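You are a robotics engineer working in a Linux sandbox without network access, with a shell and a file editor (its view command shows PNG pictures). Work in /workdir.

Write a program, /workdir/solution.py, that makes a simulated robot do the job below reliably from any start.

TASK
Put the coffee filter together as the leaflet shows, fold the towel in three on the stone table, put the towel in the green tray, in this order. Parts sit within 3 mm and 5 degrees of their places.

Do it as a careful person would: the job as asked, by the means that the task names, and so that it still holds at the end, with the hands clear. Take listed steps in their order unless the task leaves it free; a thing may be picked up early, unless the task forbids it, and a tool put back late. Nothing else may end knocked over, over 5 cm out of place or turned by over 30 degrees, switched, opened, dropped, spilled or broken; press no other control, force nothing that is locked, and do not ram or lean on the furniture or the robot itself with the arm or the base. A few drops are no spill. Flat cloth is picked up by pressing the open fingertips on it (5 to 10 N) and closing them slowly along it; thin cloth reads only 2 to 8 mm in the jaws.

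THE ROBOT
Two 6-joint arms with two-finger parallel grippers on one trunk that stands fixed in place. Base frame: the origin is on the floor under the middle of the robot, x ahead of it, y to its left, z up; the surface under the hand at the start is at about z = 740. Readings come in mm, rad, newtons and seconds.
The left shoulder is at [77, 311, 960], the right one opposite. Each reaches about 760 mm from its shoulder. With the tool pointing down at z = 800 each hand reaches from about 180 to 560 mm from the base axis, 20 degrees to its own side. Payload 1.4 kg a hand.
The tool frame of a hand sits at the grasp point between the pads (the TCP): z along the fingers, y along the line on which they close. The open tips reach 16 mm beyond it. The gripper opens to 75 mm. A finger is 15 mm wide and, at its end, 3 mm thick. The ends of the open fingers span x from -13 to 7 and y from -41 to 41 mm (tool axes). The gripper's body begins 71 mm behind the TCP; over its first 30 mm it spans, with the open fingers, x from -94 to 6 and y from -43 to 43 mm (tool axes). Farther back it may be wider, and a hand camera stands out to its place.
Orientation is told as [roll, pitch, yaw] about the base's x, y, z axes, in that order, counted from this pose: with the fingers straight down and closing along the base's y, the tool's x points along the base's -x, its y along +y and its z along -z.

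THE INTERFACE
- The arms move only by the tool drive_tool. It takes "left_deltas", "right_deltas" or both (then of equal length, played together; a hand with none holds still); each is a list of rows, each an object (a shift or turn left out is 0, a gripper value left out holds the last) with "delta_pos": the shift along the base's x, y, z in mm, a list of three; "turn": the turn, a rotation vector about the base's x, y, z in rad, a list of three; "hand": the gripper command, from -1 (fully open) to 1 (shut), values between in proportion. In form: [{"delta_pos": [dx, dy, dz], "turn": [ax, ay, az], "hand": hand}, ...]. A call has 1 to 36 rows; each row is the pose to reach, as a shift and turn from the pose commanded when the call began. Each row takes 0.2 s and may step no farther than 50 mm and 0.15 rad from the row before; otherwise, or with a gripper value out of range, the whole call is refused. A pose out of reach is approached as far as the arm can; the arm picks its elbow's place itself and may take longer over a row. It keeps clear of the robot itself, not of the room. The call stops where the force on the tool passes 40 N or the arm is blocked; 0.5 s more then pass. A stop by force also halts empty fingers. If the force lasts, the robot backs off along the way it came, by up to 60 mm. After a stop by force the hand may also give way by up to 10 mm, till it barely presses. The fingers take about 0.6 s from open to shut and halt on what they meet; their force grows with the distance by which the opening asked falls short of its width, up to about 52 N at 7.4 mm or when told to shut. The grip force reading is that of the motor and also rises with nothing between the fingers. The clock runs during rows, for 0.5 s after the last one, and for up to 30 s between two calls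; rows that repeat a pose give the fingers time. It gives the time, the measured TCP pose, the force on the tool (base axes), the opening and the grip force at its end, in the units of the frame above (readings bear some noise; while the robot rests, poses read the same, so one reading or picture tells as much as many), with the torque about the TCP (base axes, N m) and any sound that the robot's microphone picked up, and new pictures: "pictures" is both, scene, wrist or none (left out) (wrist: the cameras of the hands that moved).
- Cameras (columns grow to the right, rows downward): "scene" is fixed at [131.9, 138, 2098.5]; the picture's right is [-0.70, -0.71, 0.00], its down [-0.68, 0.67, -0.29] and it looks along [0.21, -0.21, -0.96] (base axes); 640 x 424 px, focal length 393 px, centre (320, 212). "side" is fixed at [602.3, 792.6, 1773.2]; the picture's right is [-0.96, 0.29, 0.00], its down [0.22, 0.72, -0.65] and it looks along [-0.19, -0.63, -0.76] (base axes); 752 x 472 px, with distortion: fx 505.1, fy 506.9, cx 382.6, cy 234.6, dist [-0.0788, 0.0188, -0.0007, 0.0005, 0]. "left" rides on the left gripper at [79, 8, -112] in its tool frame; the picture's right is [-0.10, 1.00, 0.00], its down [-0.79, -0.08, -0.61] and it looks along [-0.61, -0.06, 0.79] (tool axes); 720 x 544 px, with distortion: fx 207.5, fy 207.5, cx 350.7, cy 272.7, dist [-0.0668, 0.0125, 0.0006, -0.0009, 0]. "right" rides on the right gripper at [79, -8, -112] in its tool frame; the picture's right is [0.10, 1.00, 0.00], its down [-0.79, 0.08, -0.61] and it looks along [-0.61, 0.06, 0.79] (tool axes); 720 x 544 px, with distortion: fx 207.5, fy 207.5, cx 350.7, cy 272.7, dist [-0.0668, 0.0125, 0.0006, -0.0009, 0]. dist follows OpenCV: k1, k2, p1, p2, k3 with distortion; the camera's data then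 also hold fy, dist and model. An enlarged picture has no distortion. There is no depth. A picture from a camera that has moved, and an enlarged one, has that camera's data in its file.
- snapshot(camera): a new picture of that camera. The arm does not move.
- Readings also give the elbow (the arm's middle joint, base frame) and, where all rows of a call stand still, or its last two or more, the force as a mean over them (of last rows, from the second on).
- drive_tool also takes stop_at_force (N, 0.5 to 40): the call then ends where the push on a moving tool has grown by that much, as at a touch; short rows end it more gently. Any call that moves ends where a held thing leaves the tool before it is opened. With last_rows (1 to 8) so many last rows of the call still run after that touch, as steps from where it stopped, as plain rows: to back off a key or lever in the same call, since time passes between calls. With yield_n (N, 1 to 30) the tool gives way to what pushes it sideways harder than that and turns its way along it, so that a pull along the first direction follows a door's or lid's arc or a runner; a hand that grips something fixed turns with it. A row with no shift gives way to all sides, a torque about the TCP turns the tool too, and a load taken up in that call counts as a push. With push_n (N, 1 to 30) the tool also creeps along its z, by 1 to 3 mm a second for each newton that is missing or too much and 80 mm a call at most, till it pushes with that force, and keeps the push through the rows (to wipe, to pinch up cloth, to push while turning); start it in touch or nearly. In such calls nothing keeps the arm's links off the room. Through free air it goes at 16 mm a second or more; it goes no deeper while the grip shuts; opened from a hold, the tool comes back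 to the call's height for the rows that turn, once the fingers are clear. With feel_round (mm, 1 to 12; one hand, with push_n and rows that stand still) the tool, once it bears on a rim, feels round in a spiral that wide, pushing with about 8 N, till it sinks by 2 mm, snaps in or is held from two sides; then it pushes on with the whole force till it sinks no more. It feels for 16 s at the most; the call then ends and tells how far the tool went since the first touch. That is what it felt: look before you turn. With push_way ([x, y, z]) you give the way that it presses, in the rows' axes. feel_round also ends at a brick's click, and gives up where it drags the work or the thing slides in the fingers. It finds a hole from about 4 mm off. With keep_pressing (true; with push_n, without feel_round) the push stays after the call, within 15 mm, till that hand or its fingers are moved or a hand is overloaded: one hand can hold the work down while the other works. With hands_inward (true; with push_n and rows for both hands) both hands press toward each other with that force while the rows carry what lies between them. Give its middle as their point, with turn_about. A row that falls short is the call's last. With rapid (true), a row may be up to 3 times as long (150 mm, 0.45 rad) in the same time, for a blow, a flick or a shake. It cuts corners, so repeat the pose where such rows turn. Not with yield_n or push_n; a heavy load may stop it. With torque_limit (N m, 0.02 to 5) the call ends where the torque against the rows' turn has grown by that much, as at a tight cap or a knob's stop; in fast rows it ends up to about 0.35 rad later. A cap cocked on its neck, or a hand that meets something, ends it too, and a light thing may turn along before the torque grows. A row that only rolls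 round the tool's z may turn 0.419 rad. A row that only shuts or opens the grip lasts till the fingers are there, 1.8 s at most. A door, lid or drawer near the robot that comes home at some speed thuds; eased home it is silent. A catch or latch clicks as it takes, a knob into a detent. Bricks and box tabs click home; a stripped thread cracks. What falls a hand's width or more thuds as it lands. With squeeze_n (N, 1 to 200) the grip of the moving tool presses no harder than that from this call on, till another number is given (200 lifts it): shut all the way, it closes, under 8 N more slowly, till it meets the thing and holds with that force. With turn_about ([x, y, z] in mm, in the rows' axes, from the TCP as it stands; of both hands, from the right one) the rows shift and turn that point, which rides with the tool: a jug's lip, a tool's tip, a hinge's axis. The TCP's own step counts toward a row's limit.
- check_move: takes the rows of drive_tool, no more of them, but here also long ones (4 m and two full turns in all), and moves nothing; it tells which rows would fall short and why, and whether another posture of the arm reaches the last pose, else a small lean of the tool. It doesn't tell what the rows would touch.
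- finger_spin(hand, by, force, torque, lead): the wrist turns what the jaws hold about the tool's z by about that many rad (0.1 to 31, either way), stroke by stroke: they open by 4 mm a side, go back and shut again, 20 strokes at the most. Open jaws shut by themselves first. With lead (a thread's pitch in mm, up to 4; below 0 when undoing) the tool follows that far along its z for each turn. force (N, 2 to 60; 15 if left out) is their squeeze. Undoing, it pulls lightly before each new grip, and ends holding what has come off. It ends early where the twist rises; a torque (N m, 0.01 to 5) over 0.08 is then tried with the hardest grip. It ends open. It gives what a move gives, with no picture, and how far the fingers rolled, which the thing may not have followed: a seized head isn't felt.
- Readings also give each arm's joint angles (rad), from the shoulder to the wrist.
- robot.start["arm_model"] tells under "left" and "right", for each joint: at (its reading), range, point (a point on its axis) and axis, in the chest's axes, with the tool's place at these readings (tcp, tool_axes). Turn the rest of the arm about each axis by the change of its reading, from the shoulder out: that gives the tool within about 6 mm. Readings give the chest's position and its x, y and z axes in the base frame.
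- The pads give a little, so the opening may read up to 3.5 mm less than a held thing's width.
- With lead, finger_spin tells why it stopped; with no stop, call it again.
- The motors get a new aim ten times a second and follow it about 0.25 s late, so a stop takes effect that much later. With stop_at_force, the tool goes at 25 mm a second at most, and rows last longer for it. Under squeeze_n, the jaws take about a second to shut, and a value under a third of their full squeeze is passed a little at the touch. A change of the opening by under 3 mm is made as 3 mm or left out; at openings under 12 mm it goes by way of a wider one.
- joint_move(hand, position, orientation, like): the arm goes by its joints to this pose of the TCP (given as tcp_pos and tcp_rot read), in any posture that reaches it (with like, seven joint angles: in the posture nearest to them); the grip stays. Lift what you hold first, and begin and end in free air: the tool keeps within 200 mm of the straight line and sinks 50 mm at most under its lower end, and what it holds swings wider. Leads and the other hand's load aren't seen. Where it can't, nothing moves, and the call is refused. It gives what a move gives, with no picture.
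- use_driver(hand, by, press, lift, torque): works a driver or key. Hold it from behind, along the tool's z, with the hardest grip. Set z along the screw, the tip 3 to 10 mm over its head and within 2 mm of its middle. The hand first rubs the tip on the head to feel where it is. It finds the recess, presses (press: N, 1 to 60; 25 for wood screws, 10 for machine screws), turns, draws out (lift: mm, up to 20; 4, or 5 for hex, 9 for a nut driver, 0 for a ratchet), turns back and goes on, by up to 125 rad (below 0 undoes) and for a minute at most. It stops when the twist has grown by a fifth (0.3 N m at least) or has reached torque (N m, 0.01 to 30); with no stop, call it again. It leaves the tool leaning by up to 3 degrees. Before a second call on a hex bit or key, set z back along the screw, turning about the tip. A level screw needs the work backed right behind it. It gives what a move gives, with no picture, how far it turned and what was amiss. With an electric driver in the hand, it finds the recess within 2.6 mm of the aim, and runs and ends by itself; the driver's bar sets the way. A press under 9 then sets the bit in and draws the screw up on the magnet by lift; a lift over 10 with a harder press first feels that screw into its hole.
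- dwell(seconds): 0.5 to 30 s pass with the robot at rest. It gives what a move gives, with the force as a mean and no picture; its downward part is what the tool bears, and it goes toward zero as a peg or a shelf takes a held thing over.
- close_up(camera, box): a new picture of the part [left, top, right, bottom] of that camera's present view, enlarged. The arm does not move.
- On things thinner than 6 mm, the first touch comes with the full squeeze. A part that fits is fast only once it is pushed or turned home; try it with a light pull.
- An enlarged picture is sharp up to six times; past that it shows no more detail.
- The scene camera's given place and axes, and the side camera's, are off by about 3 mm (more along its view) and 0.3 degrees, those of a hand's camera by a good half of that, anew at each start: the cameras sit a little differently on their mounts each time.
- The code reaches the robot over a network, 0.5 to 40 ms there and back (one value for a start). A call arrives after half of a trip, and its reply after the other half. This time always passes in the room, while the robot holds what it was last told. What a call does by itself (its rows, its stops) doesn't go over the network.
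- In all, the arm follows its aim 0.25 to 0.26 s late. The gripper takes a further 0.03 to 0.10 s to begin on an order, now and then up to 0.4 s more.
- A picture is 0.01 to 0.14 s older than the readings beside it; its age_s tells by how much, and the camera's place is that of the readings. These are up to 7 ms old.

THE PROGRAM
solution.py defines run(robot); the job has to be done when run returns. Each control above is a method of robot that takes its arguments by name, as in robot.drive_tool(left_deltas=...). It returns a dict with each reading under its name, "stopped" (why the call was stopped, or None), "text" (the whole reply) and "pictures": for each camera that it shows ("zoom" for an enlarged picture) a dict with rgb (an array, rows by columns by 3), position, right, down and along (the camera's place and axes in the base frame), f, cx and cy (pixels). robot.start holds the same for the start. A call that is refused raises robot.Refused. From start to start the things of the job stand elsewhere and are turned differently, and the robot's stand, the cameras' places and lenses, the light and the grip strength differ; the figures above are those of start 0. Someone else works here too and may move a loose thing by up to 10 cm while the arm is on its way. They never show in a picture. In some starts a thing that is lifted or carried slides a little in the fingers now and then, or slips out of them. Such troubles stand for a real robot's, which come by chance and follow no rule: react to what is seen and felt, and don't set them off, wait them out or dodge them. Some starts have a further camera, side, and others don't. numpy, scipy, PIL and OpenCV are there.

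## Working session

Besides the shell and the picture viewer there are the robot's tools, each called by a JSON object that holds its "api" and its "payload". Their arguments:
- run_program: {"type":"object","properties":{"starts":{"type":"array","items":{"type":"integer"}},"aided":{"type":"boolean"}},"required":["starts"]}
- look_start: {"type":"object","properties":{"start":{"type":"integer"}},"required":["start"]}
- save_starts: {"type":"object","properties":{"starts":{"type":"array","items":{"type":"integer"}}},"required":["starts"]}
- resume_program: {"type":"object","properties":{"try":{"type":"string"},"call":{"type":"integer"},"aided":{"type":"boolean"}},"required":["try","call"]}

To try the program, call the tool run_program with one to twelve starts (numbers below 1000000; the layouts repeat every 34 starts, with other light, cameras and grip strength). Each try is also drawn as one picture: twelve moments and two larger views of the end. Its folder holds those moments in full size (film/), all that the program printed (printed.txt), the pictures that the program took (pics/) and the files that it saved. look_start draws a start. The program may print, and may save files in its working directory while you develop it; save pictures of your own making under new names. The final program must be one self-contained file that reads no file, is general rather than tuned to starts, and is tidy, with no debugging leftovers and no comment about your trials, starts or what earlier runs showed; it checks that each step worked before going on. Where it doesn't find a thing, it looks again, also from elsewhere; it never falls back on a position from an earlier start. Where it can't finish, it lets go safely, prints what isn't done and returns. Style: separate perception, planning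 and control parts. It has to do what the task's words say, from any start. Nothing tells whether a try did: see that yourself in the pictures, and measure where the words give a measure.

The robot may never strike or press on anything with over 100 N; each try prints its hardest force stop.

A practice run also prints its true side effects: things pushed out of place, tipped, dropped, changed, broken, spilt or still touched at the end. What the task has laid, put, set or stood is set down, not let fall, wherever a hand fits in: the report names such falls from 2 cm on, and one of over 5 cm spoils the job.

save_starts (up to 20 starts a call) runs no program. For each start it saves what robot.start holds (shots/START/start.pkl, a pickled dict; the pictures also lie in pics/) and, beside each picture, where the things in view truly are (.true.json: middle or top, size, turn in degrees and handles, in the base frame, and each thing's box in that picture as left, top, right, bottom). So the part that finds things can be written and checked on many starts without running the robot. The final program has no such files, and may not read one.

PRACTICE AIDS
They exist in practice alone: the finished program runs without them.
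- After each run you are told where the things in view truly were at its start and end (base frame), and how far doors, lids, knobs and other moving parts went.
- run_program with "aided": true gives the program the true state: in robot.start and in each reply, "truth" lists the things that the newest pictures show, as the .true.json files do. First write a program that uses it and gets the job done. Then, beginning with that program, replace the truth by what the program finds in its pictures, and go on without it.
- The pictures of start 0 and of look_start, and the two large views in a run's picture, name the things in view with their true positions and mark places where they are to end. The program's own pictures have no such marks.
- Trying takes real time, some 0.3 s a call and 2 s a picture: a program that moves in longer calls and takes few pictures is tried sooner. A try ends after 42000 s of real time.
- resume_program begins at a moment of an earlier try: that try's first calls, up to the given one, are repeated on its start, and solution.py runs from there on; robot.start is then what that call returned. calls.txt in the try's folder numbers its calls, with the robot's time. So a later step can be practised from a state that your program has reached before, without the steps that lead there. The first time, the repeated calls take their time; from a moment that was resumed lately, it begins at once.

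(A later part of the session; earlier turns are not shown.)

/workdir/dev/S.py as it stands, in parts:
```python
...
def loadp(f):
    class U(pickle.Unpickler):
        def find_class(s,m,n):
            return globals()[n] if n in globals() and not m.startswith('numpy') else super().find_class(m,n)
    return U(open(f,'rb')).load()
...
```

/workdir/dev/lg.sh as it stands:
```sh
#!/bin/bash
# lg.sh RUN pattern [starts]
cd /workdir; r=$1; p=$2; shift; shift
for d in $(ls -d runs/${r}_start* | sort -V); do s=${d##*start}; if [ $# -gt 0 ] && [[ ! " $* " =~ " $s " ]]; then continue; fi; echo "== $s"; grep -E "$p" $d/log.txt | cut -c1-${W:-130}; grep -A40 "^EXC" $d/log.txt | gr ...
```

{"api": "run_program", "payload": {"starts": [143,40,160,161,162,163,164,165,166,167,169,170], "aided": true}}

```text
start 143: the program ran to its end; ended at 1244 s after 827 calls; force stops 0; side effects: none; picture: runs/052_start143/film.png
truly, at the start (base frame, mm): plain filter cup middle [532.0, 343.0, 777.0], turned 176.0 degrees; pierced filter chamber middle [377.0, 298.0, 779.0], turned 85.0 degrees; filter plunger middle [290.0, 422.0, 773.0], turned -11.0 degrees; filter lid middle [479.0, 430.0, 761.0], turned 159.0 degrees; towel middle [408.0, 105.0, 769.0], its own corners [[452.0, 114.0, 741.0], [429.0, 12.0, 741.0], [441.0, 10.0, 760.0], [335.0, 156.0, 749.0]], 16% lying open; stone table top [595.0, 50.0, 740.0], turned -90.0 degrees; towel tray top [413.0, -200.0, 744.0], turned -87.0 degrees; coffee filter board middle [406.0, 384.0, 744.0], turned -83.0 degrees; green tray middle [413.0, -200.0, 751.0], turned -87.0 degrees
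truly, at the end (base frame, mm): plain filter cup middle [425.0, 383.0, 777.0], turned -174.0 degrees; pierced filter chamber middle [425.0, 383.0, 833.0], turned 101.0 degrees; filter plunger middle [426.0, 383.0, 831.0], turned -53.0 degrees; filter lid middle [424.0, 383.0, 873.0], turned -180.0 degrees; towel middle [388.0, -199.0, 748.0], its own corners [[246.0, -134.0, 745.0], [529.0, -140.0, 745.0], [531.0, -260.0, 745.0], [259.0, -265.0, 745.0]], 37% lying open; stone table top [595.0, 50.0, 740.0], turned -90.0 degrees; towel tray top [396.0, -200.0, 744.0], turned -87.0 degrees; coffee filter board middle [406.0, 384.0, 744.0], turned -83.0 degrees; green tray middle [396.0, -200.0, 751.0], turned -87.0 degrees

start 40: the program ran to its end; ended at 2671 s after 1684 calls; force stops 0; side effects: towel tray was pushed out of place; picture: runs/052_start40/film.png
truly, at the start (base frame, mm): plain filter cup middle [526.0, 247.0, 777.0], turned 80.0 degrees; pierced filter chamber middle [490.0, 342.0, 782.0], turned -136.0 degrees; filter plunger middle [354.0, 368.0, 771.0], turned -172.0 degrees; filter lid middle [339.0, 243.0, 761.0], turned 72.0 degrees; towel middle [379.0, 31.0, 763.0], its own corners [[433.0, 37.0, 741.0], [444.0, -79.0, 741.0], [394.0, -71.0, 754.0], [272.0, 73.0, 741.0]], 25% lying open; stone table top [595.0, 0.0, 740.0], turned -90.0 degrees; towel tray top [435.0, -289.0, 744.0], turned -85.0 degrees; coffee filter board middle [453.0, 300.0, 744.0], turned -86.0 degrees; green tray middle [435.0, -289.0, 751.0], turned -85.0 degrees
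truly, at the end (base frame, mm): plain filter cup middle [427.0, 296.0, 777.0], turned 86.0 degrees; pierced filter chamber middle [427.0, 296.0, 833.0], turned -146.0 degrees; filter plunger middle [426.0, 296.0, 831.0], turned 175.0 degrees; filter lid middle [428.0, 296.0, 873.0], turned 95.0 degrees; towel middle [354.0, -224.0, 748.0], its own corners [[481.0, -318.0, 747.0], [220.0, -275.0, 768.0], [214.0, -157.0, 745.0], [474.0, -183.0, 758.0]], 37% lying open; stone table top [595.0, 0.0, 740.0], turned -90.0 degrees; towel tray top [353.0, -221.0, 744.0], turned -95.0 degrees; green tray middle [353.0, -221.0, 751.0], turned -95.0 degrees; coffee filter board middle [453.0, 300.0, 744.0], turned -86.0 degrees

start 160: the program ran to its end; ended at 1021 s after 744 calls; force stops 0; side effects: none; picture: runs/052_start160/film.png
truly, at the start (base frame, mm): plain filter cup middle [516.0, 312.0, 777.0], turned 38.0 degrees; pierced filter chamber middle [267.0, 263.0, 782.0], turned -90.0 degrees; filter plunger middle [360.0, 230.0, 771.0], turned -90.0 degrees; filter lid middle [406.0, 311.0, 761.0], turned 94.0 degrees; towel middle [425.0, -60.0, 767.0], its own corners [[469.0, -68.0, 741.0], [435.0, -156.0, 741.0], [451.0, -132.0, 765.0], [351.0, 12.0, 741.0]], 17% lying open; stone table top [545.0, -50.0, 740.0], turned -90.0 degrees; towel tray top [377.0, -311.0, 744.0], turned -83.0 degrees; coffee filter board middle [371.0, 308.0, 744.0], turned -86.0 degrees; green tray middle [377.0, -311.0, 751.0], turned -83.0 degrees
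truly, at the end (base frame, mm): plain filter cup middle [476.0, 338.0, 777.0], turned 47.0 degrees; pierced filter chamber middle [477.0, 338.0, 833.0], turned -25.0 degrees; filter plunger middle [475.0, 338.0, 831.0], turned -70.0 degrees; filter lid middle [476.0, 338.0, 873.0], turned 87.0 degrees; towel middle [360.0, -310.0, 749.0], its own corners [[514.0, -372.0, 747.0], [241.0, -406.0, 745.0], [209.0, -272.0, 749.0], [490.0, -237.0, 745.0]], 39% lying open; stone table top [545.0, -50.0, 740.0], turned -90.0 degrees; towel tray top [383.0, -310.0, 744.0], turned -81.0 degrees; coffee filter board middle [371.0, 308.0, 744.0], turned -86.0 degrees; green tray middle [383.0, -310.0, 751.0], turned -81.0 degrees

start 161: the program ran to its end; ended at 497 s after 420 calls; force stops 0; side effects: none; picture: runs/052_start161/film.png
truly, at the start (base frame, mm): plain filter cup middle [517.0, 305.0, 777.0], turned -135.0 degrees; pierced filter chamber middle [271.0, 292.0, 779.0], turned 89.0 degrees; filter plunger middle [323.0, 214.0, 773.0], turned -86.0 degrees; filter lid middle [416.0, 193.0, 761.0], turned 110.0 degrees; towel middle [495.0, -51.0, 763.0], its own corners [[541.0, -51.0, 741.0], [520.0, -154.0, 741.0], [538.0, -134.0, 766.0], [507.0, 54.0, 741.0]], 22% lying open; stone table top [595.0, -50.0, 740.0], turned -90.0 degrees; towel tray top [404.0, -402.0, 744.0], turned -77.0 degrees; coffee filter board middle [397.0, 235.0, 744.0], turned -80.0 degrees; green tray middle [404.0, -402.0, 751.0], turned -77.0 degrees
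truly, at the end (base frame, mm): plain filter cup middle [475.0, 277.0, 777.0], turned -137.0 degrees; pierced filter chamber middle [474.0, 278.0, 833.0], turned 40.0 degrees; filter plunger middle [473.0, 278.0, 831.0], turned -70.0 degrees; filter lid middle [475.0, 277.0, 873.0], turned 123.0 degrees; towel middle [381.0, -418.0, 748.0], its own corners [[508.0, -328.0, 745.0], [229.0, -384.0, 746.0], [261.0, -500.0, 769.0], [511.0, -439.0, 748.0]], 34% lying open; stone table top [595.0, -50.0, 740.0], turned -90.0 degrees; towel tray top [403.0, -399.0, 744.0], turned -76.0 degrees; coffee filter board middle [397.0, 235.0, 744.0], turned -80.0 degrees; green tray middle [403.0, -399.0, 751.0], turned -76.0 degrees

start 162: the program ran to its end; ended at 1507 s after 1003 calls; force stops 0; side effects: none; picture: runs/052_start162/film.png
truly, at the start (base frame, mm): plain filter cup middle [471.0, 193.0, 775.0], turned 101.0 degrees; pierced filter chamber middle [300.0, 181.0, 780.0], turned -120.0 degrees; filter plunger middle [266.0, 315.0, 770.0], turned 42.0 degrees; filter lid middle [468.0, 271.0, 761.0], turned 94.0 degrees; towel middle [447.0, -4.0, 765.0], its own corners [[497.0, -13.0, 741.0], [463.0, -102.0, 741.0], [458.0, -91.0, 743.0], [472.0, 127.0, 741.0]], 20% lying open; stone table top [595.0, -50.0, 740.0], turned -90.0 degrees; towel tray top [384.0, -338.0, 744.0], turned -92.0 degrees; coffee filter board middle [433.0, 269.0, 744.0], turned -86.0 degrees; green tray middle [384.0, -338.0, 751.0], turned -92.0 degrees
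truly, at the end (base frame, mm): plain filter cup middle [392.0, 266.0, 777.0], turned 113.0 degrees; pierced filter chamber middle [392.0, 266.0, 833.0], turned -95.0 degrees; filter plunger middle [391.0, 265.0, 831.0], turned -36.0 degrees; filter lid middle [393.0, 267.0, 873.0], turned 125.0 degrees; towel middle [394.0, -342.0, 748.0], its own corners [[274.0, -422.0, 745.0], [517.0, -400.0, 753.0], [530.0, -285.0, 745.0], [249.0, -279.0, 745.0]], 36% lying open; stone table top [595.0, -50.0, 740.0], turned -90.0 degrees; towel tray top [374.0, -339.0, 744.0], turned -91.0 degrees; green tray middle [374.0, -339.0, 751.0], turned -91.0 degrees; coffee filter board middle [433.0, 269.0, 744.0], turned -86.0 degrees

start 163: the program ran to its end; ended at 513 s after 419 calls; force stops 0; side effects: none; picture: runs/052_start163/film.png
truly, at the start (base frame, mm): plain filter cup middle [561.0, 306.0, 777.0], turned 25.0 degrees; pierced filter chamber middle [379.0, 333.0, 779.0], turned 113.0 degrees; filter plunger middle [323.0, 207.0, 773.0], turned 38.0 degrees; filter lid middle [463.0, 280.0, 761.0], turned 111.0 degrees; towel middle [450.0, -65.0, 763.0], its own corners [[494.0, -65.0, 741.0], [452.0, -147.0, 741.0], [484.0, -141.0, 759.0], [450.0, 40.0, 741.0]], 20% lying open; stone table top [595.0, -50.0, 740.0], turned -90.0 degrees; towel tray top [430.0, -336.0, 744.0], turned -86.0 degrees; coffee filter board middle [430.0, 267.0, 744.0], turned -69.0 degrees; green tray middle [430.0, -336.0, 751.0], turned -86.0 degrees
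truly, at the end (base frame, mm): plain filter cup middle [397.0, 251.0, 777.0], turned 97.0 degrees; pierced filter chamber middle [398.0, 250.0, 833.0], turned 97.0 degrees; filter plunger middle [397.0, 250.0, 831.0], turned 50.0 degrees; filter lid middle [398.0, 250.0, 873.0], turned 118.0 degrees; towel middle [407.0, -339.0, 748.0], its own corners [[545.0, -256.0, 745.0], [263.0, -282.0, 745.0], [266.0, -413.0, 772.0], [536.0, -411.0, 745.0]], 41% lying open; stone table top [595.0, -50.0, 740.0], turned -90.0 degrees; towel tray top [427.0, -336.0, 744.0], turned -85.0 degrees; green tray middle [427.0, -336.0, 751.0], turned -85.0 degrees; coffee filter board middle [430.0, 267.0, 744.0], turned -68.0 degrees

start 164: the program ran to its end; ended at 795 s after 605 calls; force stops 0; side effects: none; picture: runs/052_start164/film.png
truly, at the start (base frame, mm): plain filter cup middle [530.0, 286.0, 774.0], turned -143.0 degrees; pierced filter chamber middle [372.0, 346.0, 782.0], turned 97.0 degrees; filter plunger middle [279.0, 380.0, 773.0], turned 71.0 degrees; filter lid middle [486.0, 413.0, 761.0], turned -66.0 degrees; towel middle [454.0, 22.0, 761.0], its own corners [[515.0, 24.0, 741.0], [488.0, -67.0, 741.0], [453.0, -60.0, 786.0], [349.0, 82.0, 768.0]], 24% lying open; stone table top [595.0, 50.0, 740.0], turned -90.0 degrees; towel tray top [416.0, -289.0, 744.0], turned -85.0 degrees; coffee filter board middle [407.0, 350.0, 744.0], turned -83.0 degrees; green tray middle [416.0, -289.0, 751.0], turned -85.0 degrees
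truly, at the end (base frame, mm): plain filter cup middle [462.0, 339.0, 777.0], turned -123.0 degrees; pierced filter chamber middle [463.0, 339.0, 833.0], turned 101.0 degrees; filter plunger middle [462.0, 338.0, 831.0], turned 21.0 degrees; filter lid middle [463.0, 339.0, 873.0], turned -88.0 degrees; towel middle [436.0, -283.0, 748.0], its own corners [[284.0, -241.0, 747.0], [562.0, -213.0, 745.0], [587.0, -345.0, 749.0], [326.0, -355.0, 745.0]], 39% lying open; stone table top [595.0, 50.0, 740.0], turned -90.0 degrees; towel tray top [415.0, -288.0, 744.0], turned -85.0 degrees; green tray middle [415.0, -288.0, 751.0], turned -85.0 degrees; coffee filter board middle [407.0, 350.0, 744.0], turned -83.0 degrees

start 165: the program ran to its end; ended at 1485 s after 954 calls; force stops 0; side effects: none; picture: runs/052_start165/film.png
truly, at the start (base frame, mm): plain filter cup middle [311.0, 141.0, 774.0], turned -83.0 degrees; pierced filter chamber middle [217.0, 187.0, 780.0], turned -128.0 degrees; filter plunger middle [274.0, 278.0, 773.0], turned -76.0 degrees; filter lid middle [417.0, 215.0, 761.0], turned 87.0 degrees; towel middle [447.0, -99.0, 768.0], its own corners [[491.0, -119.0, 741.0], [443.0, -190.0, 741.0], [477.0, -168.0, 778.0], [369.0, 13.0, 759.0]], 18% lying open; stone table top [545.0, -100.0, 740.0], turned -90.0 degrees; towel tray top [374.0, -399.0, 744.0], turned -98.0 degrees; coffee filter board middle [382.0, 217.0, 744.0], turned -93.0 degrees; green tray middle [374.0, -399.0, 751.0], turned -98.0 degrees
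truly, at the end (base frame, mm): plain filter cup middle [337.0, 220.0, 777.0], turned -67.0 degrees; pierced filter chamber middle [337.0, 220.0, 833.0], turned -73.0 degrees; filter plunger middle [338.0, 218.0, 831.0], turned -41.0 degrees; filter lid middle [337.0, 220.0, 873.0], turned 121.0 degrees; towel middle [351.0, -399.0, 750.0], its own corners [[486.0, -323.0, 749.0], [241.0, -343.0, 745.0], [215.0, -446.0, 768.0], [474.0, -466.0, 746.0]], 36% lying open; stone table top [545.0, -100.0, 740.0], turned -90.0 degrees; towel tray top [384.0, -393.0, 744.0], turned -96.0 degrees; green tray middle [384.0, -393.0, 751.0], turned -96.0 degrees; coffee filter board middle [382.0, 217.0, 744.0], turned -93.0 degrees

start 166: the program ran to its end; ended at 599 s after 495 calls; force stops 0; side effects: none; picture: runs/052_start166/film.png
truly, at the start (base frame, mm): plain filter cup middle [575.0, 377.0, 775.0], turned -89.0 degrees; pierced filter chamber middle [389.0, 321.0, 782.0], turned 83.0 degrees; filter plunger middle [413.0, 241.0, 771.0], turned 0.0 degrees; filter lid middle [458.0, 313.0, 761.0], turned 83.0 degrees; towel middle [494.0, 33.0, 767.0], its own corners [[540.0, 20.0, 741.0], [498.0, -77.0, 741.0], [522.0, -50.0, 753.0], [460.0, 152.0, 775.0]], 17% lying open; stone table top [595.0, 0.0, 740.0], turned -90.0 degrees; towel tray top [423.0, -274.0, 744.0], turned -87.0 degrees; coffee filter board middle [424.0, 317.0, 744.0], turned -97.0 degrees; green tray middle [423.0, -274.0, 751.0], turned -87.0 degrees
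truly, at the end (base frame, mm): plain filter cup middle [528.0, 346.0, 777.0], turned -94.0 degrees; pierced filter chamber middle [527.0, 346.0, 833.0], turned 111.0 degrees; filter plunger middle [527.0, 346.0, 831.0], turned 14.0 degrees; filter lid middle [527.0, 346.0, 873.0], turned 64.0 degrees; towel middle [409.0, -285.0, 748.0], its own corners [[549.0, -344.0, 756.0], [273.0, -353.0, 764.0], [263.0, -247.0, 745.0], [540.0, -212.0, 745.0]], 33% lying open; stone table top [595.0, 0.0, 740.0], turned -90.0 degrees; towel tray top [431.0, -272.0, 744.0], turned -86.0 degrees; coffee filter board middle [424.0, 318.0, 744.0], turned -97.0 degrees; green tray middle [431.0, -272.0, 751.0], turned -86.0 degrees

start 167: the program ran to its end; ended at 1227 s after 882 calls; force stops 0; side effects: none; picture: runs/052_start167/film.png
truly, at the start (base frame, mm): plain filter cup middle [572.0, 208.0, 775.0], turned 61.0 degrees; pierced filter chamber middle [388.0, 262.0, 782.0], turned 98.0 degrees; filter plunger middle [293.0, 330.0, 770.0], turned 46.0 degrees; filter lid middle [553.0, 317.0, 761.0], turned 171.0 degrees; towel middle [422.0, -11.0, 764.0], its own corners [[471.0, -48.0, 741.0], [484.0, -121.0, 741.0], [467.0, -86.0, 773.0], [439.0, 106.0, 741.0]], 21% lying open; stone table top [595.0, -50.0, 740.0], turned -90.0 degrees; towel tray top [404.0, -340.0, 744.0], turned -94.0 degrees; coffee filter board middle [423.0, 267.0, 744.0], turned -82.0 degrees; green tray middle [404.0, -340.0, 751.0], turned -94.0 degrees
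truly, at the end (base frame, mm): plain filter cup middle [467.0, 273.0, 777.0], turned 68.0 degrees; pierced filter chamber middle [467.0, 273.0, 833.0], turned 102.0 degrees; filter plunger middle [467.0, 272.0, 831.0], turned 14.0 degrees; filter lid middle [468.0, 273.0, 873.0], turned -172.0 degrees; towel middle [400.0, -348.0, 747.0], its own corners [[520.0, -427.0, 762.0], [253.0, -395.0, 753.0], [269.0, -277.0, 745.0], [549.0, -301.0, 747.0]], 35% lying open; stone table top [595.0, -50.0, 740.0], turned -90.0 degrees; towel tray top [418.0, -340.0, 744.0], turned -91.0 degrees; green tray middle [418.0, -340.0, 751.0], turned -91.0 degrees; coffee filter board middle [423.0, 267.0, 744.0], turned -82.0 degrees

start 169: the program ran to its end; ended at 582 s after 471 calls; force stops 0; side effects: none; picture: runs/052_start169/film.png
truly, at the start (base frame, mm): plain filter cup middle [516.0, 396.0, 777.0], turned 114.0 degrees; pierced filter chamber middle [322.0, 430.0, 782.0], turned -56.0 degrees; filter plunger middle [269.0, 327.0, 773.0], turned 119.0 degrees; filter lid middle [409.0, 385.0, 761.0], turned 93.0 degrees; towel middle [388.0, 2.0, 759.0], its own corners [[442.0, -5.0, 741.0], [401.0, -84.0, 741.0], [420.0, -82.0, 756.0], [295.0, 35.0, 741.0]], 22% lying open; stone table top [545.0, 50.0, 740.0], turned -90.0 degrees; towel tray top [363.0, -196.0, 744.0], turned -90.0 degrees; coffee filter board middle [375.0, 383.0, 744.0], turned -87.0 degrees; green tray middle [363.0, -196.0, 751.0], turned -90.0 degrees
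truly, at the end (base frame, mm): plain filter cup middle [469.0, 427.0, 777.0], turned 120.0 degrees; pierced filter chamber middle [469.0, 428.0, 833.0], turned -64.0 degrees; filter plunger middle [468.0, 429.0, 831.0], turned 82.0 degrees; filter lid middle [468.0, 428.0, 873.0], turned 96.0 degrees; towel middle [388.0, -199.0, 751.0], its own corners [[531.0, -162.0, 752.0], [256.0, -138.0, 745.0], [259.0, -267.0, 762.0], [531.0, -249.0, 769.0]], 33% lying open; stone table top [545.0, 50.0, 740.0], turned -90.0 degrees; towel tray top [365.0, -195.0, 744.0], turned -89.0 degrees; green tray middle [365.0, -195.0, 751.0], turned -89.0 degrees; coffee filter board middle [375.0, 383.0, 744.0], turned -87.0 degrees

start 170: the program ran to its end; ended at 937 s after 685 calls; force stops 0; side effects: none; picture: runs/052_start170/film.png
truly, at the start (base frame, mm): plain filter cup middle [513.0, 236.0, 777.0], turned -84.0 degrees; pierced filter chamber middle [397.0, 287.0, 779.0], turned 83.0 degrees; filter plunger middle [232.0, 169.0, 773.0], turned 129.0 degrees; filter lid middle [407.0, 206.0, 761.0], turned 90.0 degrees; towel middle [470.0, -71.0, 768.0], its own corners [[510.0, -86.0, 741.0], [473.0, -181.0, 741.0], [502.0, -143.0, 776.0], [420.0, -23.0, 743.0]], 16% lying open; stone table top [545.0, -100.0, 740.0], turned -90.0 degrees; towel tray top [347.0, -455.0, 744.0], turned -83.0 degrees; coffee filter board middle [372.0, 206.0, 744.0], turned -90.0 degrees; green tray middle [347.0, -455.0, 751.0], turned -83.0 degrees
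truly, at the end (base frame, mm): plain filter cup middle [471.0, 237.0, 777.0], turned -84.0 degrees; pierced filter chamber middle [471.0, 236.0, 833.0], turned 77.0 degrees; filter plunger middle [471.0, 235.0, 831.0], turned -156.0 degrees; filter lid middle [471.0, 236.0, 873.0], turned 64.0 degrees; towel middle [346.0, -468.0, 747.0], its own corners [[477.0, -389.0, 745.0], [198.0, -429.0, 747.0], [217.0, -544.0, 769.0], [491.0, -511.0, 761.0]], 35% lying open; stone table top [545.0, -100.0, 740.0], turned -90.0 degrees; towel tray top [358.0, -461.0, 744.0], turned -82.0 degrees; green tray middle [358.0, -461.0, 751.0], turned -82.0 degrees; coffee filter board middle [372.0, 206.0, 744.0], turned -90.0 degrees
```

```bash
cd /workdir/dev; W=150 ./lg.sh 052 '^(TROUBLE|PACKET|DRAWN|TRAY|FILTERFAIL|DONE|EXC)'; cat ../runs/052_start40/printed.txt | tail -3; grep -h "Not done" ../runs/052_*/log.txt
```

```text
== 40
PACKET #544 t787 flaw 23 true [10 15 18 15] hems 283 264 300 x 151 out 357 at [-22 290] z 15
TRAY #544-556 off [-4  2] turn -0 z 751.0 True
PACKET #560 t812 flaw 22 true [10 15 18 15] hems 283 264 300 x 149 out 178 at [  0 193] z 15
PACKET #578 t840 flaw 29 true [ 7 18 22 15] hems 284 262 290 x 157 out 175 at [  0 198] z 14
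TRAY #578-590 off [-3  1] turn -0 z 751.0 True
PACKET #594 t862 flaw 29 true [ 7 18 22 15] hems 284 262 290 x 157 out 186 at [  6 199] z 14
DRAWN inset 61 [5.5, 2.3] True
PACKET #621 t912 flaw 82 true [41 27  2 38] hems 253 259 303 x 210 out 37 at [41 23] z 19
TRAY #621-633 off [ 8 -1] turn 3 z 751.0 True
PACKET #709 t1057 flaw 40 true [13 26  5 19] hems 247 270 286 x 139 out 353 at [ 32 291] z 27
PACKET #990 t1567 flaw 28 true [28 22  6 39] hems 254 269 298 x 148 out 407 at [-18 346] z 26
TRAY #990-1002 off [-9  1] turn -1 z 751.0 True
PACKET #1006 t1592 flaw 29 true [28 22  6 39] hems 254 269 298 x 148 out 169 at [ -34 -172] z 26
TRAY #1006-1018 off [1 0] turn -0 z 751.0 True
PACKET #1022 t1615 flaw 29 true [28 22  6 39] hems 254 269 298 x 148 out 176 at [  0 192] z 26
DRAWN inset 23 [2.7, 3.5] True
PACKET #1049 t1661 flaw 22 true [16 16  6 19] hems 257 283 306 x 148 out 7 at [-19  -2] z 36
TRAY #1056-1068 off [2 0] turn -0 z 751.0 True
PACKET #1188 t1906 flaw 14 true [ 5 36 12 25] hems 248 262 287 x 142 out 375 at [-36 313] z 22
TRAY #1188-1200 off [-2  0] turn -1 z 751.0 True
PACKET #1204 t1930 flaw 14 true [ 5 36 12 25] hems 248 262 287 x 142 out 175 at [ -71 -146] z 22
TRAY #1204-1214 off [-2  0] turn -1 z 751.0 True
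PACKET #1218 t1950 flaw 14 true [ 5 36 12 25] hems 248 262 286 x 143 out 176 at [ -66 -149] z 22
TRAY #1218-1228 off [-2  0] turn -1 z 751.0 True
PACKET #1232 t1970 flaw 14 true [ 5 36 12 25] hems 248 262 287 x 142 out 176 at [ -66 -150] z 22
TRAY #1232-1242 off [-2  0] turn -1 z 751.0 True
PACKET #1246 t1990 flaw 14 true [ 5 36 12 25] hems 248 262 286 x 142 out 176 at [ -67 -148] z 22
TRAY #1246-1256 off [-2  0] turn -1 z 751.0 True
PACKET #1260 t2010 flaw 14 true [ 5 36 12 25] hems 248 262 287 x 142 out 175 at [ -67 -148] z 22
TRAY #1260-1270 off [-2  0] turn -1 z 751.0 True
PACKET #1274 t2030 flaw 14 true [ 5 36 12 25] hems 248 262 287 x 142 out 175 at [ -67 -148] z 22
TRAY #1274-1284 off [-2  0] turn -1 z 751.0 True
TRAY #1288-1298 off [ 69 122] turn 70 z 751.0 True
TRAY #1300-1310 off [ 69 122] turn 70 z 751.0 True
TRAY #1312-1322 off [ 69 122] turn 70 z 751.0 True
TRAY #1324-1334 off [ 69 122] turn 70 z 751.0 True
TRAY #1336-1346 off [ 69 122] turn 70 z 751.0 True
TRAY #1348-1358 off [ 69 122] turn 70 z 751.0 True
TRAY #1360-1370 off [ 69 122] turn 70 z 751.0 True
TRAY #1372-1382 off [ 69 122] turn 70 z 751.0 True
TRAY #1384-1394 off [ 69 122] turn 70 z 751.0 True
TRAY #1396-1406 off [ 69 122] turn 70 z 751.0 True
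TRAY #1408-1418 off [ 69 122] turn 70 z 751.0 True
TRAY #1420-1428 off [ 69 122] turn 70 z 751.0 True
PACKET #1620 t2572 flaw 11 true [ 4 20  2 22] hems 266 262 292 x 139 out 328 at [ 11 268] z 23
TRAY #1620-1632 off [-6  2] turn -1 z 751.0 True
PACKET #1636 t2596 flaw 11 true [ 4 20  2 22] hems 266 262 292 x 139 out 167 at [  0 187] z 23
DRAWN inset 27 [3.1, 2.7] True
TRAY #1663-1675 off [-4  0] turn -0 z 751.0 True
PACKET #1679 t2664 flaw 19 true [ 7 19  0 18] hems 265 261 290 x 147 out -4 at [ 2 -4] z 28
DONE t2670 towel 2449
== 143
PACKET #682 t1024 flaw 60 true [26  8 18 31] hems 277 270 311 x 176 out 406 at [ -4 340] z 15
PACKET #739 t1112 flaw 13 true [8 4 1 8] hems 277 273 286 x 138 out 406 at [-18 351] z 10
TRAY #739-751 off [-8  3] turn -2 z 751.0 True
PACKET #755 t1138 flaw 13 true [8 4 1 8] hems 277 273 286 x 138 out 166 at [ 21 179] z 10
TRAY #755-767 off [-6 -1] turn -1 z 751.0 True
PACKET #771 t1161 flaw 9 true [8 4 1 8] hems 277 273 287 x 136 out 166 at [ 19 188] z 10
DRAWN inset 16 [2.5, 2.7] True
TRAY #795-808 off [-13   0] turn -1 z 751.0 True
PACKET #819 t1237 flaw 22 true [5 5 2 7] hems 283 272 286 x 150 out 0 at [-25   3] z 5
DONE t1244 towel 1008
== 160
PACKET #399 t491 flaw 13 true [11 10 10 10] hems 271 284 286 x 141 out 370 at [ 32 318] z 17
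TRAY #399-412 off [0 0] turn 1 z 751.0 True
PACKET #416 t520 flaw 13 true [11 10 10 10] hems 271 284 286 x 141 out 169 at [  0 188] z 17
PACKET #434 t552 flaw 14 true [12 13 10  9] hems 265 286 283 x 142 out 166 at [  5 188] z 21
DRAWN inset 43 [2.6, 3.3] True
PACKET #454 t583 flaw 76 true [ 7 35 35  4] hems 264 278 283 x 204 out 33 at [-3  4] z 20
TRAY #454-467 off [ 2 -1] turn 2 z 751.0 True
TROUBLE #621 there is no clear way for the hands run>from_both_hands>fold>carry
PACKET #685 t925 flaw 21 true [1 8 9 3] hems 275 281 294 x 149 out 425 at [ 58 363] z 15
TRAY #685-698 off [-2  1] turn 1 z 751.0 True
PACKET #702 t954 flaw 19 true [1 8 9 3] hems 275 281 294 x 147 out 177 at [  0 193] z 15
DRAWN inset 38 [3.1, 3.7] True
TRAY #722-735 off [0 1] turn -0 z 751.0 True
PACKET #739 t1014 flaw 24 true [7 7 9 4] hems 275 283 286 x 152 out -8 at [-17  -4] z 9
DONE t1021 towel 788
== 161
PACKET #363 t403 flaw 6 true [ 8  3  4 16] hems 282 266 292 x 132 out 363 at [ 30 302] z 20
TRAY #363-375 off [0 3] turn -0 z 751.0 True
PACKET #379 t429 flaw 6 true [ 8  3  4 16] hems 282 266 292 x 132 out 156 at [   2 -179] z 20
DRAWN inset 19 [3.4, 3.4] True
TRAY #399-411 off [-2  2] turn 0 z 751.0 True
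PACKET #415 t490 flaw 3 true [ 9  4  8 17] hems 284 258 282 x 131 out -6 at [-23  -8] z 29
DONE t496 towel 246
== 162
PACKET #355 t426 flaw 16 true [ 3 11  8  6] hems 274 285 302 x 141 out 422 at [  9 355] z 16
TRAY #355-367 off [0 0] turn -0 z 751.0 True
PACKET #371 t452 flaw 17 true [ 3 11  8  6] hems 274 285 302 x 141 out 170 at [  0 189] z 16
DRAWN inset 30 [2.7, 2.9] True
TRAY #391-403 off [1 1] turn 2 z 751.0 True
PACKET #411 t518 flaw 23 true [ 8 13  7  5] hems 267 282 293 x 151 out 4 at [25 -5] z 21
PACKET #643 t889 flaw 29 true [28 14  6 20] hems 243 277 303 x 157 out 436 at [ 18 376] z 3
TRAY #643-656 off [0 0] turn 1 z 751.0 True
PACKET #660 t918 flaw 28 true [28 14  6 20] hems 243 277 302 x 157 out 186 at [ 19 197] z 3
TRAY #662-675 off [1 1] turn 1 z 751.0 True
PACKET #716 t1003 flaw 18 true [20 10  7  9] hems 249 280 304 x 144 out 425 at [  3 363] z 6
TRAY #716-729 off [0 1] turn -0 z 751.0 True
PACKET #733 t1032 flaw 20 true [20 10  7  9] hems 249 280 304 x 144 out 172 at [ 10 189] z 6
PACKET #751 t1061 flaw 24 true [27 12  7 17] hems 242 282 306 x 149 out 163 at [ 24 174] z 1
TRAY #751-763 off [0 1] turn -0 z 751.0 True
PACKET #767 t1084 flaw 25 true [27 12  7 17] hems 242 282 306 x 149 out 177 at [ 18 193] z 1
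TRAY #769-782 off [-1  1] turn -0 z 751.0 True
PACKET #942 t1403 flaw 9 true [15 16  7  5] hems 251 282 291 x 130 out 392 at [  1 336] z 21
TRAY #942-954 off [0 0] turn 0 z 751.0 True
PACKET #958 t1430 flaw 9 true [15 16  7  5] hems 251 282 291 x 132 out 159 at [  0 183] z 21
DRAWN inset 18 [3.2, 3.5] True
TRAY #978-990 off [1 0] turn 1 z 751.0 True
PACKET #998 t1502 flaw 21 true [20 18  6  9] hems 244 281 289 x 150 out -7 at [19  0] z 13
DONE t1507 towel 1277
== 163
PACKET #358 t416 flaw 17 true [10  9  8 10] hems 280 279 292 x 145 out 341 at [-22 278] z 20
TRAY #358-370 off [4 5] turn -0 z 751.0 True
PACKET #374 t441 flaw 18 true [10  9  8 10] hems 280 279 291 x 146 out 167 at [ -8 186] z 20
DRAWN inset 36 [2.7, 2.7] True
TRAY #394-406 off [-3  1] turn 0 z 751.0 True
PACKET #414 t507 flaw 32 true [16  2  4 15] hems 283 271 289 x 160 out -2 at [-21   2] z 32
DONE t512 towel 294
== 164
PACKET #410 t486 flaw 5 true [6 2 3 8] hems 277 270 289 x 133 out 387 at [-25 334] z 11
TRAY #410-422 off [-6  1] turn -2 z 751.0 True
PACKET #426 t511 flaw 5 true [6 2 3 8] hems 277 270 289 x 133 out 159 at [  -9 -181] z 11
DRAWN inset 20 [5.9, 2.7] True
PACKET #446 t541 flaw 54 true [39 38 27 17] hems 227 281 297 x 183 out 13 at [20 17] z 23
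TRAY #446-458 off [0 0] turn 0 z 751.0 True
PACKET #548 t707 flaw 16 true [16  7  8 28] hems 279 257 286 x 144 out 369 at [-17 308] z 10
TRAY #548-560 off [-1  4] turn 0 z 751.0 True
PACKET #564 t732 flaw 16 true [16  7  8 28] hems 279 257 286 x 145 out 165 at [  4 182] z 10
DRAWN inset 34 [2.9, 2.9] True
TRAY #584-596 off [0 0] turn 0 z 751.0 True
PACKET #600 t789 flaw 26 true [ 9 10  8 21] hems 279 261 291 x 154 out -4 at [21 -4] z 9
DONE t795 towel 535
== 165
PACKET #399 t484 flaw 8 true [10  8  5 18] hems 281 264 288 x 136 out 408 at [-78 353] z 24
TRAY #399-412 off [ 3 -2] turn 2 z 751.0 True
PACKET #416 t513 flaw 7 true [10  8  5 18] hems 281 264 288 x 136 out 169 at [  0 189] z 24
DRAWN inset 23 [3.1, 2.2] True
TRAY #436-449 off [7 2] turn 2 z 751.0 True
PACKET #457 t581 flaw 25 true [12 14 14 12] hems 275 281 288 x 153 out 4 at [26  4] z 30
TROUBLE #679 the hands have no room to lay the towel run>from_both_hands>change_hold>go>first_fit
PACKET #891 t1382 flaw 4 true [ 4 14  9  9] hems 273 278 286 x 129 out 383 at [-65 330] z 12
TRAY #891-904 off [2 1] turn 1 z 751.0 True
PACKET #908 t1412 flaw 4 true [ 4 14  9  9] hems 273 278 286 x 129 out 152 at [   1 -177] z 12
DRAWN inset 16 [2.8, 6.7] True
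TRAY #928-941 off [5 1] turn 1 z 751.0 True
PACKET #949 t1481 flaw 22 true [15 29  8 18] hems 245 260 280 x 151 out -7 at [-19   2] z 28
DONE t1485 towel 1233
== 166
PACKET #409 t462 flaw 29 true [ 7 12 16 11] hems 278 282 299 x 143 out 388 at [-19 329] z 19
PACKET #438 t508 flaw 7 true [ 4 13 11  3] hems 279 286 293 x 128 out 355 at [-27 297] z 24
TRAY #438-450 off [-4  0] turn -0 z 751.0 True
PACKET #454 t533 flaw 8 true [ 4 13 11  3] hems 279 286 293 x 128 out 153 at [  9 178] z 24
DRAWN inset 15 [3.1, 3.1] True
TRAY #474-486 off [5 0] turn 1 z 751.0 True
PACKET #490 t591 flaw 9 true [ 3 10 10  2] hems 276 279 288 x 137 out -5 at [-21 -13] z 24
DONE t598 towel 318
== 167
PACKET #482 t560 flaw 49 true [35 18  6 30] hems 241 282 290 x 178 out 342 at [-26 285] z 12
PACKET #631 t817 flaw 9 true [6 3 5 5] hems 278 285 294 x 137 out 361 at [-46 304] z 23
TRAY #631-643 off [4 0] turn 2 z 751.0 True
PACKET #647 t842 flaw 10 true [6 3 5 5] hems 278 285 294 x 138 out 162 at [  0 184] z 23
DRAWN inset 26 [3.2, 3.2] True
TRAY #667-679 off [6 1] turn 2 z 751.0 True
PACKET #687 t907 flaw 6 true [9 7 2 3] hems 266 283 290 x 132 out 8 at [ 33 -12] z 45
PACKET #821 t1126 flaw 6 true [6 2 6 6] hems 273 280 291 x 131 out 348 at [-58 292] z 14
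TRAY #821-833 off [ 0 -1] turn 1 z 751.0 True
PACKET #837 t1152 flaw 7 true [6 2 6 6] hems 273 280 290 x 130 out 159 at [  5 184] z 14
DRAWN inset 15 [2.7, 3.4] True
TRAY #857-869 off [8 1] turn 2 z 751.0 True
PACKET #877 t1221 flaw 9 true [9 2 6 5] hems 269 281 286 x 134 out -7 at [-15  -6] z 22
DONE t1226 towel 906
== 169
PACKET #380 t440 flaw 5 true [7 1 1 8] hems 283 282 289 x 127 out 332 at [ -8 277] z 24
TRAY #380-392 off [0 1] turn 1 z 751.0 True
PACKET #396 t467 flaw 4 true [7 1 1 8] hems 283 282 289 x 127 out 147 at [  -2 -173] z 24
PACKET #414 t494 flaw 6 true [18  1 10 20] hems 282 261 285 x 131 out 142 at [ -10 -156] z 31
TRAY #414-426 off [1 1] turn 1 z 751.0 True
PACKET #430 t517 flaw 3 true [15  2 10 15] hems 282 263 285 x 130 out 151 at [  1 176] z 25
DRAWN inset 28 [3.6, 2.8] True
TRAY #450-462 off [6 1] turn 2 z 751.0 True
PACKET #466 t575 flaw 15 true [20  2  5 19] hems 276 272 290 x 139 out 1 at [28 -5] z 29
DONE t581 towel 314
== 170
PACKET #357 t412 flaw 11 true [25 17  8 43] hems 272 247 294 x 128 out 503 at [ 90 441] z 21
TRAY #357-370 off [2 0] turn 1 z 751.0 True
PACKET #374 t440 flaw 12 true [25 17  8 43] hems 272 247 296 x 126 out 155 at [ 40 182] z 21
TRAY #376-389 off [5 1] turn 1 z 751.0 True
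PACKET #538 t712 flaw 5 true [21 17  5 38] hems 274 252 283 x 133 out 503 at [ 95 447] z 19
TRAY #538-551 off [1 0] turn 1 z 751.0 True
PACKET #555 t739 flaw 5 true [21 17  5 38] hems 274 252 285 x 133 out 162 at [ 39 185] z 19
TRAY #557-570 off [2 1] turn 1 z 751.0 True
PACKET #626 t844 flaw 4 true [2 3 2 3] hems 279 278 289 x 132 out 448 at [ 74 390] z 20
TRAY #626-639 off [0 0] turn 0 z 751.0 True
PACKET #643 t872 flaw 4 true [2 3 2 3] hems 279 278 289 x 132 out 160 at [  0 184] z 20
DRAWN inset 15 [2.9, 2.9] True
TRAY #663-676 off [5 0] turn 1 z 751.0 True
PACKET #680 t930 flaw 8 true [2 5 5 2] hems 281 276 289 x 137 out -12 at [-13  -4] z 29
DONE t937 towel 704
```

```bash
cd /workdir/dev; sed -n 75,170p ../src/d_room.py; cat ../src/h_job.py | sed -n 1,125p; python3 pick.py 052 4 380 40:1022,1049,1188,1204,1218,1288,1300,1432 2>&1 | tail -1; ls ../runs/052_start40/top_1[2-4]* | tr '\n' ' ' | sed 's/[^ ]*top_//g'
```

```text
    """Where a slab's edges show near their expected places: own points, pixels, pixel normals."""
    own, normals = slab_outline(name, place, view.position)
    points = placed(own, place)
    seen = view.sees(points, 6) & (abs(np.linalg.norm(view.project(points) - view.centre, axis=1))
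                                   < 1.7 * view.focal[0])
    own, normals, points = own[seen], normals[seen], points[seen]
    if not len(own):
        return own, np.zeros((0, 2)), np.zeros((0, 2))
    pixels = view.project(points)
    along = view.project(placed(own + np.cross(UP, normals), place)) - pixels
    across = np.c_[-along[:, 1], along[:, 0]] / np.linalg.norm(along, axis=1, keepdims=True)
    across *= np.sign(np.sum((view.project(placed(own + normals, place)) - pixels) * across, 1))[:, None]
    span, offsets = 10, np.arange(-search - 5, search + 5.1, 0.5)
    lines = pixels[:, None] + across[:, None] * offsets[None, :, None]
    slab = np.cumsum(sample(getattr(colours, name), lines), 1) / span
    table = np.cumsum(sample(colours.table, lines), 1) / span
    score = ((2 * slab[:, span:-span] - slab[:, :-2 * span] - slab[:, 2 * span:])
             * (table[:, 2 * span:] - table[:, span:-span] > 0.25))
    good, best = score.max(1) > 0.4, score.argmax(1) + span
    tint = sample(colours.relative[..., 0] - colours.relative[..., 1], lines) * (1 if name == "board" else -1)
    near = best[:, None] + np.arange(-5, 6)
    drop = np.maximum(-np.take_along_axis(np.diff(tint, axis=1), near, 1), 0) ** 2 + 1e-9
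    shift = np.sum(drop * (offsets[near] + 0.25), 1) / drop.sum(1)
    return own[good], (pixels + across * shift[:, None])[good], across[good]


def outline_error(view, place, match):
    own, pixels, across = match
    return np.sum((view.project(placed(own, place)) - pixels) * across, 1)


def find_slab(view, name):
    """The place (x, y, direction) of the tray or the board, with bare table on both sides, in a picture, or None."""
    (length, width), top, _ = SLABS[name]
    colours, grid = Colours(view), Grid((430, -100), 560, 5)
    pixels = grid.pixels(view, top)
    slab, table = sample(getattr(colours, name), pixels), sample(colours.table, pixels)
    reach = int(length / 2 + 50) // grid.step
    local = np.stack(np.meshgrid(*[np.arange(-reach, reach + 1)] * 2), -1)[..., ::-1] * grid.step
    best, place = 0.0, None
    for angle in np.radians(np.arange(-90, 90, 4)):
        distance = Rect((0, 0), angle, length, width).distance(local)
        left = local @ left_of(heading(angle)) > 0
        score = mean_under(slab - 0.5 * table, distance < 0) + np.minimum(
            *(mean_under(0.5 * table - slab, (abs(distance - 17) < 13) & half) for half in (left, ~left)))
        _, value, _, cell = cv2.minMaxLoc(score)
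        if value > best:
            best, place = value, np.r_[grid.world(cell), angle]
    if best < 0.45:
        return None
    for search in (8, 4, 3):
        match = match_outline(view, colours, name, place, search)
        if len(match[0]) < 20:
            return None
        place = fit(lambda x: outline_error(view, x, match), place, place, [10, 10, 0.1], 1.0)
    return place


def calibrate(kinematics, scene_views, hand_shots, places):
    """Both arms' errors and the scene camera's error, from views of the tray and the board.

    hand_shots are (view, side, joint readings, lean); places are the slabs' rough places.
    Also gives the slabs' places and the misfit of each camera's edge points.
    """
    names = list(places)
    cameras = ["scene"] * len(scene_views) + [side for _, side, _, _ in hand_shots]
    colours = [Colours(view) for view in scene_views + [shot[0] for shot in hand_shots]]
    mean = np.r_[ArmErrors.MEAN, ArmErrors.MEAN, np.zeros(9), np.concatenate([places[name] for name in names])]
    spread = np.r_[ArmErrors.SPREAD, ArmErrors.SPREAD, 3, 3, 5, [0.005] * 3, [0.5] * 3, [30, 30, 0.1] * len(names)]

    def unpack(x):
        arms = {side: ArmErrors(kinematics[side], x[8 * i:8 * i + 8]) for i, side in enumerate(SIDES)}
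        views = ([correct_scene(view, x[16:22]) for view in scene_views]
                 + [arms[side].correct(view, q, lean) for view, side, q, lean in hand_shots])
        return arms, views, dict(zip(names, x[25:].reshape(-1, 3)))

    def errors(x):
        _, views, slabs = unpack(x)
        edge_bias = dict(zip(SIDES + ("scene",), x[22:25]))
        return [np.concatenate([outline_error(view, slabs[name], match[name]) for name in names]) - edge_bias[camera]
                for view, match, camera in zip(views, matches, cameras)]

    x = mean
    for search, scale in ((40, 16.0), (25, 8.0), (12, 4.0), (6, 2.5), (4, 2.0)):
        _, views, slabs = unpack(x)
        matches = [{name: match_outline(view, tint, name, slabs[name], 5 if camera == "scene" else search)
                    for name in names} for view, tint, camera in zip(views, colours, cameras)]
        weights = [3.0 if camera == "scene" else 1.0 for camera in cameras]
        x = fit(lambda x: np.concatenate([w * e for w, e in zip(weights, errors(x))]), x, mean, spread / 2, scale, 3)
    misfit = {camera: np.abs(np.concatenate([e for e, c in zip(errors(x), cameras) if c == camera]))
              for camera in set(cameras)}
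    arms, _, slabs = unpack(x)
    return arms, x[16:22], slabs, misfit


# ======================================================================== the job: common steps

SAFE_Z = TRAVEL_Z + FINGERTIP[2]


class Bench:
    """The rig and what is known of the table."""

    def __init__(self, rig):
        self.rig = rig
        self.table, self.slabs, self.posts, self.table_colours = None, {}, [], {}

    @property
    def room(self):
        return Room(self.table, self.slab("tray"), self.slab("board"), self.posts)

    def slab(self, name):
        return Rect(self.slabs[name][:2], self.slabs[name][2], *SLABS[name][0])

    def find_again(self, view):
        """Follow the tray and the board to where a scene picture shows them; tells whether one has moved."""
        moved = False
        for name in SLABS:
            place = find_slab(view, name)
            if place is not None and self.slab(name).distance(Rect(place[:2], place[2], *SLABS[name][0]).corners()).max() > 5:
                self.slabs[name], moved = place, True
        return moved

    def rest_pose(self, side):
        arm = self.rig.arms[side]
        return at(arm.kinematics.base + [115, 30 * arm.sign], 1030), attitude(0.0, -0.35, 0.0)

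    def way_up(self, side):
        """A pose straight above the hand, clear of all that stands on the table."""
        arm = self.rig.arms[side]
        position, axes = arm.aim
        if position[2] >= SAFE_Z:
            return position, axes
        return np.array([max(position[0], 270.0), position[1], SAFE_Z]), axes

    def park(self, sides=SIDES):
        """Draw the hands back over the platform, out of the scene camera's view of the table."""
        for _ in range(4):
            away = [side for side in sides if norm(self.rig.arms[side].aim[0] - self.rest_pose(side)[0]) > 20]
            if not away or self.rig.move_all({side: [self.way_up(side), self.rest_pose(side)] for side in away}, 46.0):
                return
            self.part_hands()

    def part_hands(self):
        """Move the hands apart, each as far as it has room, when they are in each other's way."""
        apart = unit((self.rig.arms["left"].pose[0] - self.rig.arms["right"].pose[0]) * [1, 1, 0])
        for side, arm in self.rig.arms.items():
            position, axes = arm.pose
            way = 30 * arm.sign * apart + 8 * UP
            if self.table is None or self.room.ball_space(arm, arm_balls(arm, position + way, axes)) > 5:
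                self.rig.shift(side, way)

    def survey_poses(self, side):
        """Varied hand poses from which the camera sees the tray and the board."""
        arm = self.rig.arms[side]
        middle = np.mean([place[:2] for place in self.slabs.values()], axis=0)
        bearing = np.clip(arm.kinematics.bearing(middle), -0.85, 0.85)
        poses = []
        for swing, reach, z, tilt, turn in ((0.0, 290, 960, 0.05, 0.35), (-0.45, 330, 885, 0.0, -0.3),
                                            (-0.4, 420, 900, 0.0, 0.6), (-0.15, 510, 930, 0.4, 0.9),
                                            (0.1, 490, 940, 0.35, -0.1), (0.15, 400, 885, -0.1, -0.4),
                                            (0.1, 340, 900, 0.0, 0.8)):
            direction = bearing - arm.sign * swing
            position = at(arm.kinematics.base + reach * heading(direction), z)
            position[0] = max(position[0], 280.0)
            yaw = direction + arm.sign * turn
            tilt = max(tilt, arm.least_tilt(position, yaw, margin=0.15))
            if tilt < 1.0:
                poses.append((position, attitude(0.0, -tilt, yaw)))
        return poses

    def find_slabs(self, scene):
        """Where the tray and the board roughly are: in a scene picture, or else as the hands see them."""
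        self.slabs = {name: find_slab(scene, name) for name in SLABS}
        for side, arm in self.rig.arms.items():
            lost = [name for name in SLABS if self.slabs[name] is None]
            if lost:
                self.rig.move(side, at(arm.kinematics.base + [300, 0], 1080), attitude(0.0, -0.4, 0.0), step=46.0)
                view = self.rig.picture(side)
                self.slabs.update({name: find_slab(view, name) for name in lost})
                self.park([side])
        if any(place is None for place in self.slabs.values()):
            raise Failure("the tray or the board is not to be seen")

    def hand_shots(self, side):
        """Pictures from a hand's camera, each with the side, the joint readings and the friction's lean."""
        arm, shots = self.rig.arms[side], []
        for pose in self.survey_poses(side):
            self.rig.move(side, *pose, step=46.0)
            shots.append((self.rig.raw_picture(side), side, arm.joints, arm.lean))
        self.table_colours[side] = np.median([table_colour(shot[0]) for shot in shots], axis=0)
        self.park([side])
        return shots

    def calibrate(self):
        """Find the tray and the board, and with them the errors of the arms and the scene camera."""
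        rig = self.rig
        self.park()
        for _ in range(3):
            scene = rig.raw_picture("scene")
            self.table_colours["scene"] = table_colour(scene)
            self.find_slabs(scene)
            errors, rig.scene_error, self.slabs, misfit = calibrate(
                {side: arm.kinematics for side, arm in rig.arms.items()}, [scene],
                self.hand_shots("left") + self.hand_shots("right"), self.slabs)
            if all(len(gaps) > 30 and np.median(gaps) < 1.5 for gaps in misfit.values()):
                break
        else:
            raise Failure("the cameras do not agree on where things are")
        for side, arm in rig.arms.items():
            arm.errors = errors[side]
            arm.aim = arm.pose
        self.table = table_frame(self.slab("tray"), self.slab("board"))

1204.png 1218.png 1232.png 1246.png 1260.png 1274.png 1288.png 1300.png 1312.png 1324.png 1336.png 1348.png 1360.png 1372.png 1384.png 1396.png 1408.png 1420.png 1430.png 1445.png 1457.png 1479.png 1494.png 1499.png 
```

```bash
cd /workdir/dev; cat > t66.py <<'EOF'
from S import *
ims=[]
for n in (1188,1204,1288,1300,1430):
    v,t,slabs,to,origin,count,col,lane,tag,hid=loadp(f'../runs/052_start40/look_{n}.pkl')
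    fs=sorted(glob.glob('../runs/052_start40/pics/*scene.png'),key=lambda f:int(os.path.basename(f).split('_')[0]))
    print(n,slabs['tray'],len(fs),fs[-1])
for f in fs:
    k=int(os.path.basename(f).split('_')[0])
print([os.path.basename(f)[:-10] for f in fs][-60:])
EOF
python3 t66.py; grep -n "" ../runs/052_start40/log.txt | sed -n '/#1188 /,/#1206 /p' | cut -c1-170 | grep -v LOOK | head -40
```

```text
1188 [ 470.58 -286.15    0.18] 125 ../runs/052_start40/pics/1729_scene.png
1204 [540.21 -13.55  -1.3 ] 125 ../runs/052_start40/pics/1729_scene.png
1288 [540.11 -12.66  -1.31] 125 ../runs/052_start40/pics/1729_scene.png
1300 [540.29 -13.12  -1.31] 125 ../runs/052_start40/pics/1729_scene.png
1430 [ 470.58 -286.15    0.18] 125 ../runs/052_start40/pics/1729_scene.png
['1238', '1251', '1254', '1265', '1268', '1279', '1282', '1293', '1296', '1307', '1310', '1321', '1324', '1335', '1338', '1349', '1350', '1361', '1362', '1373', '1374', '1385', '1386', '1397', '1398', '1409', '1410', '1421', '1422', '1433', '1434', '1445', '1446', '1457', '1458', '1469', '1470', '1479', '1480', '1492', '1504', '1507', '1519', '1542', '1562', '1574', '1577', '1604', '1623', '1635', '1638', '1654', '1666', '1670', '1683', '1686', '1702', '1706', '1726', '1729']
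1024:PACKET #1188 t1906 flaw 14 true [ 5 36 12 25] hems 248 262 287 x 142 out 375 at [-36 313] z 22
1025:#1189 t=1911/5068 r[13] [450.1, -205.7, 789.0] F[-0.2, 0.1, 1.6] op 20.7 
1026:SLIDE True 20.7 [-0.2  0.1  1.6]
1027:#1190 t=1912/5069 r[1] [461.5, -202.4, 788.8] F[-3.6, -0.6, 1.0] op 20.7 
1028:#1191 t=1912/5069 r[1] [455.2, -205.7, 787.7] F[1.3, 0.7, -1.3] op 20.7 
1029:#1192 t=1914/5070 r[3] [456.5, -206.0, 765.4] F[-0.9, 0.0, 0.8] op 20.7 {'stop_at_force': 14.0}
1030:SLIDE True 20.7 [-0.9  0.   0.8]
1031:#1193 t=1916/5072 r[2] [456.7, -205.5, 764.7] F[0.4, -0.3, 3.4] op 2.7 {'squeeze_n': 35.0}
1032:#1194 t=1921/5079 r[21] [484.5, -6.3, 767.2] F[-1.5, -0.9, 0.1] op 2.7 
1033:SLIDE True 2.7 [-1.5 -0.9  0.1]
1034:#1195 t=1922/5080 r[2] [485.7, -4.1, 763.3] F[2.9, 1.9, -1.8] op 19.9 
1035:#1196 t=1924/5081 r[6] [486.5, -14.3, 954.4] F[0.0, 0.3, -0.8] op 19.9 
1036:#1197 t=1925/5082 r[2] [483.3, -14.1, 955.3] F[3.8, 2.4, 0.6] op 44.9 
1037:#1198 t=1928/5084 r[13] [183.2, -330.0, 1036.7] F[0.3, 1.4, -2.3] op 44.9 
1038:TRAY #1188-1200 off [-2  0] turn -1 z 751.0 True
1039:#1201 t=1930/5085 l[1] [183.6, 328.3, 1032.5] F[0.3, -0.3, 0.8] op 44.5 
1040:CHECKPOINT f_1201 1201
1042:PACKET #1204 t1930 flaw 14 true [ 5 36 12 25] hems 248 262 287 x 142 out 175 at [ -71 -146] z 22
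1043:#1205 t=1937/5092 r[24] [462.3, -44.1, 787.1] F[-0.2, -0.5, 0.2] op 21.1 
1044:SLIDE True 21.1 [-0.2 -0.5  0.2]
1045:#1206 t=1938/5092 r[1] [465.6, -40.6, 787.0] F[4.7, 3.5, -0.1] op 21.1 
```

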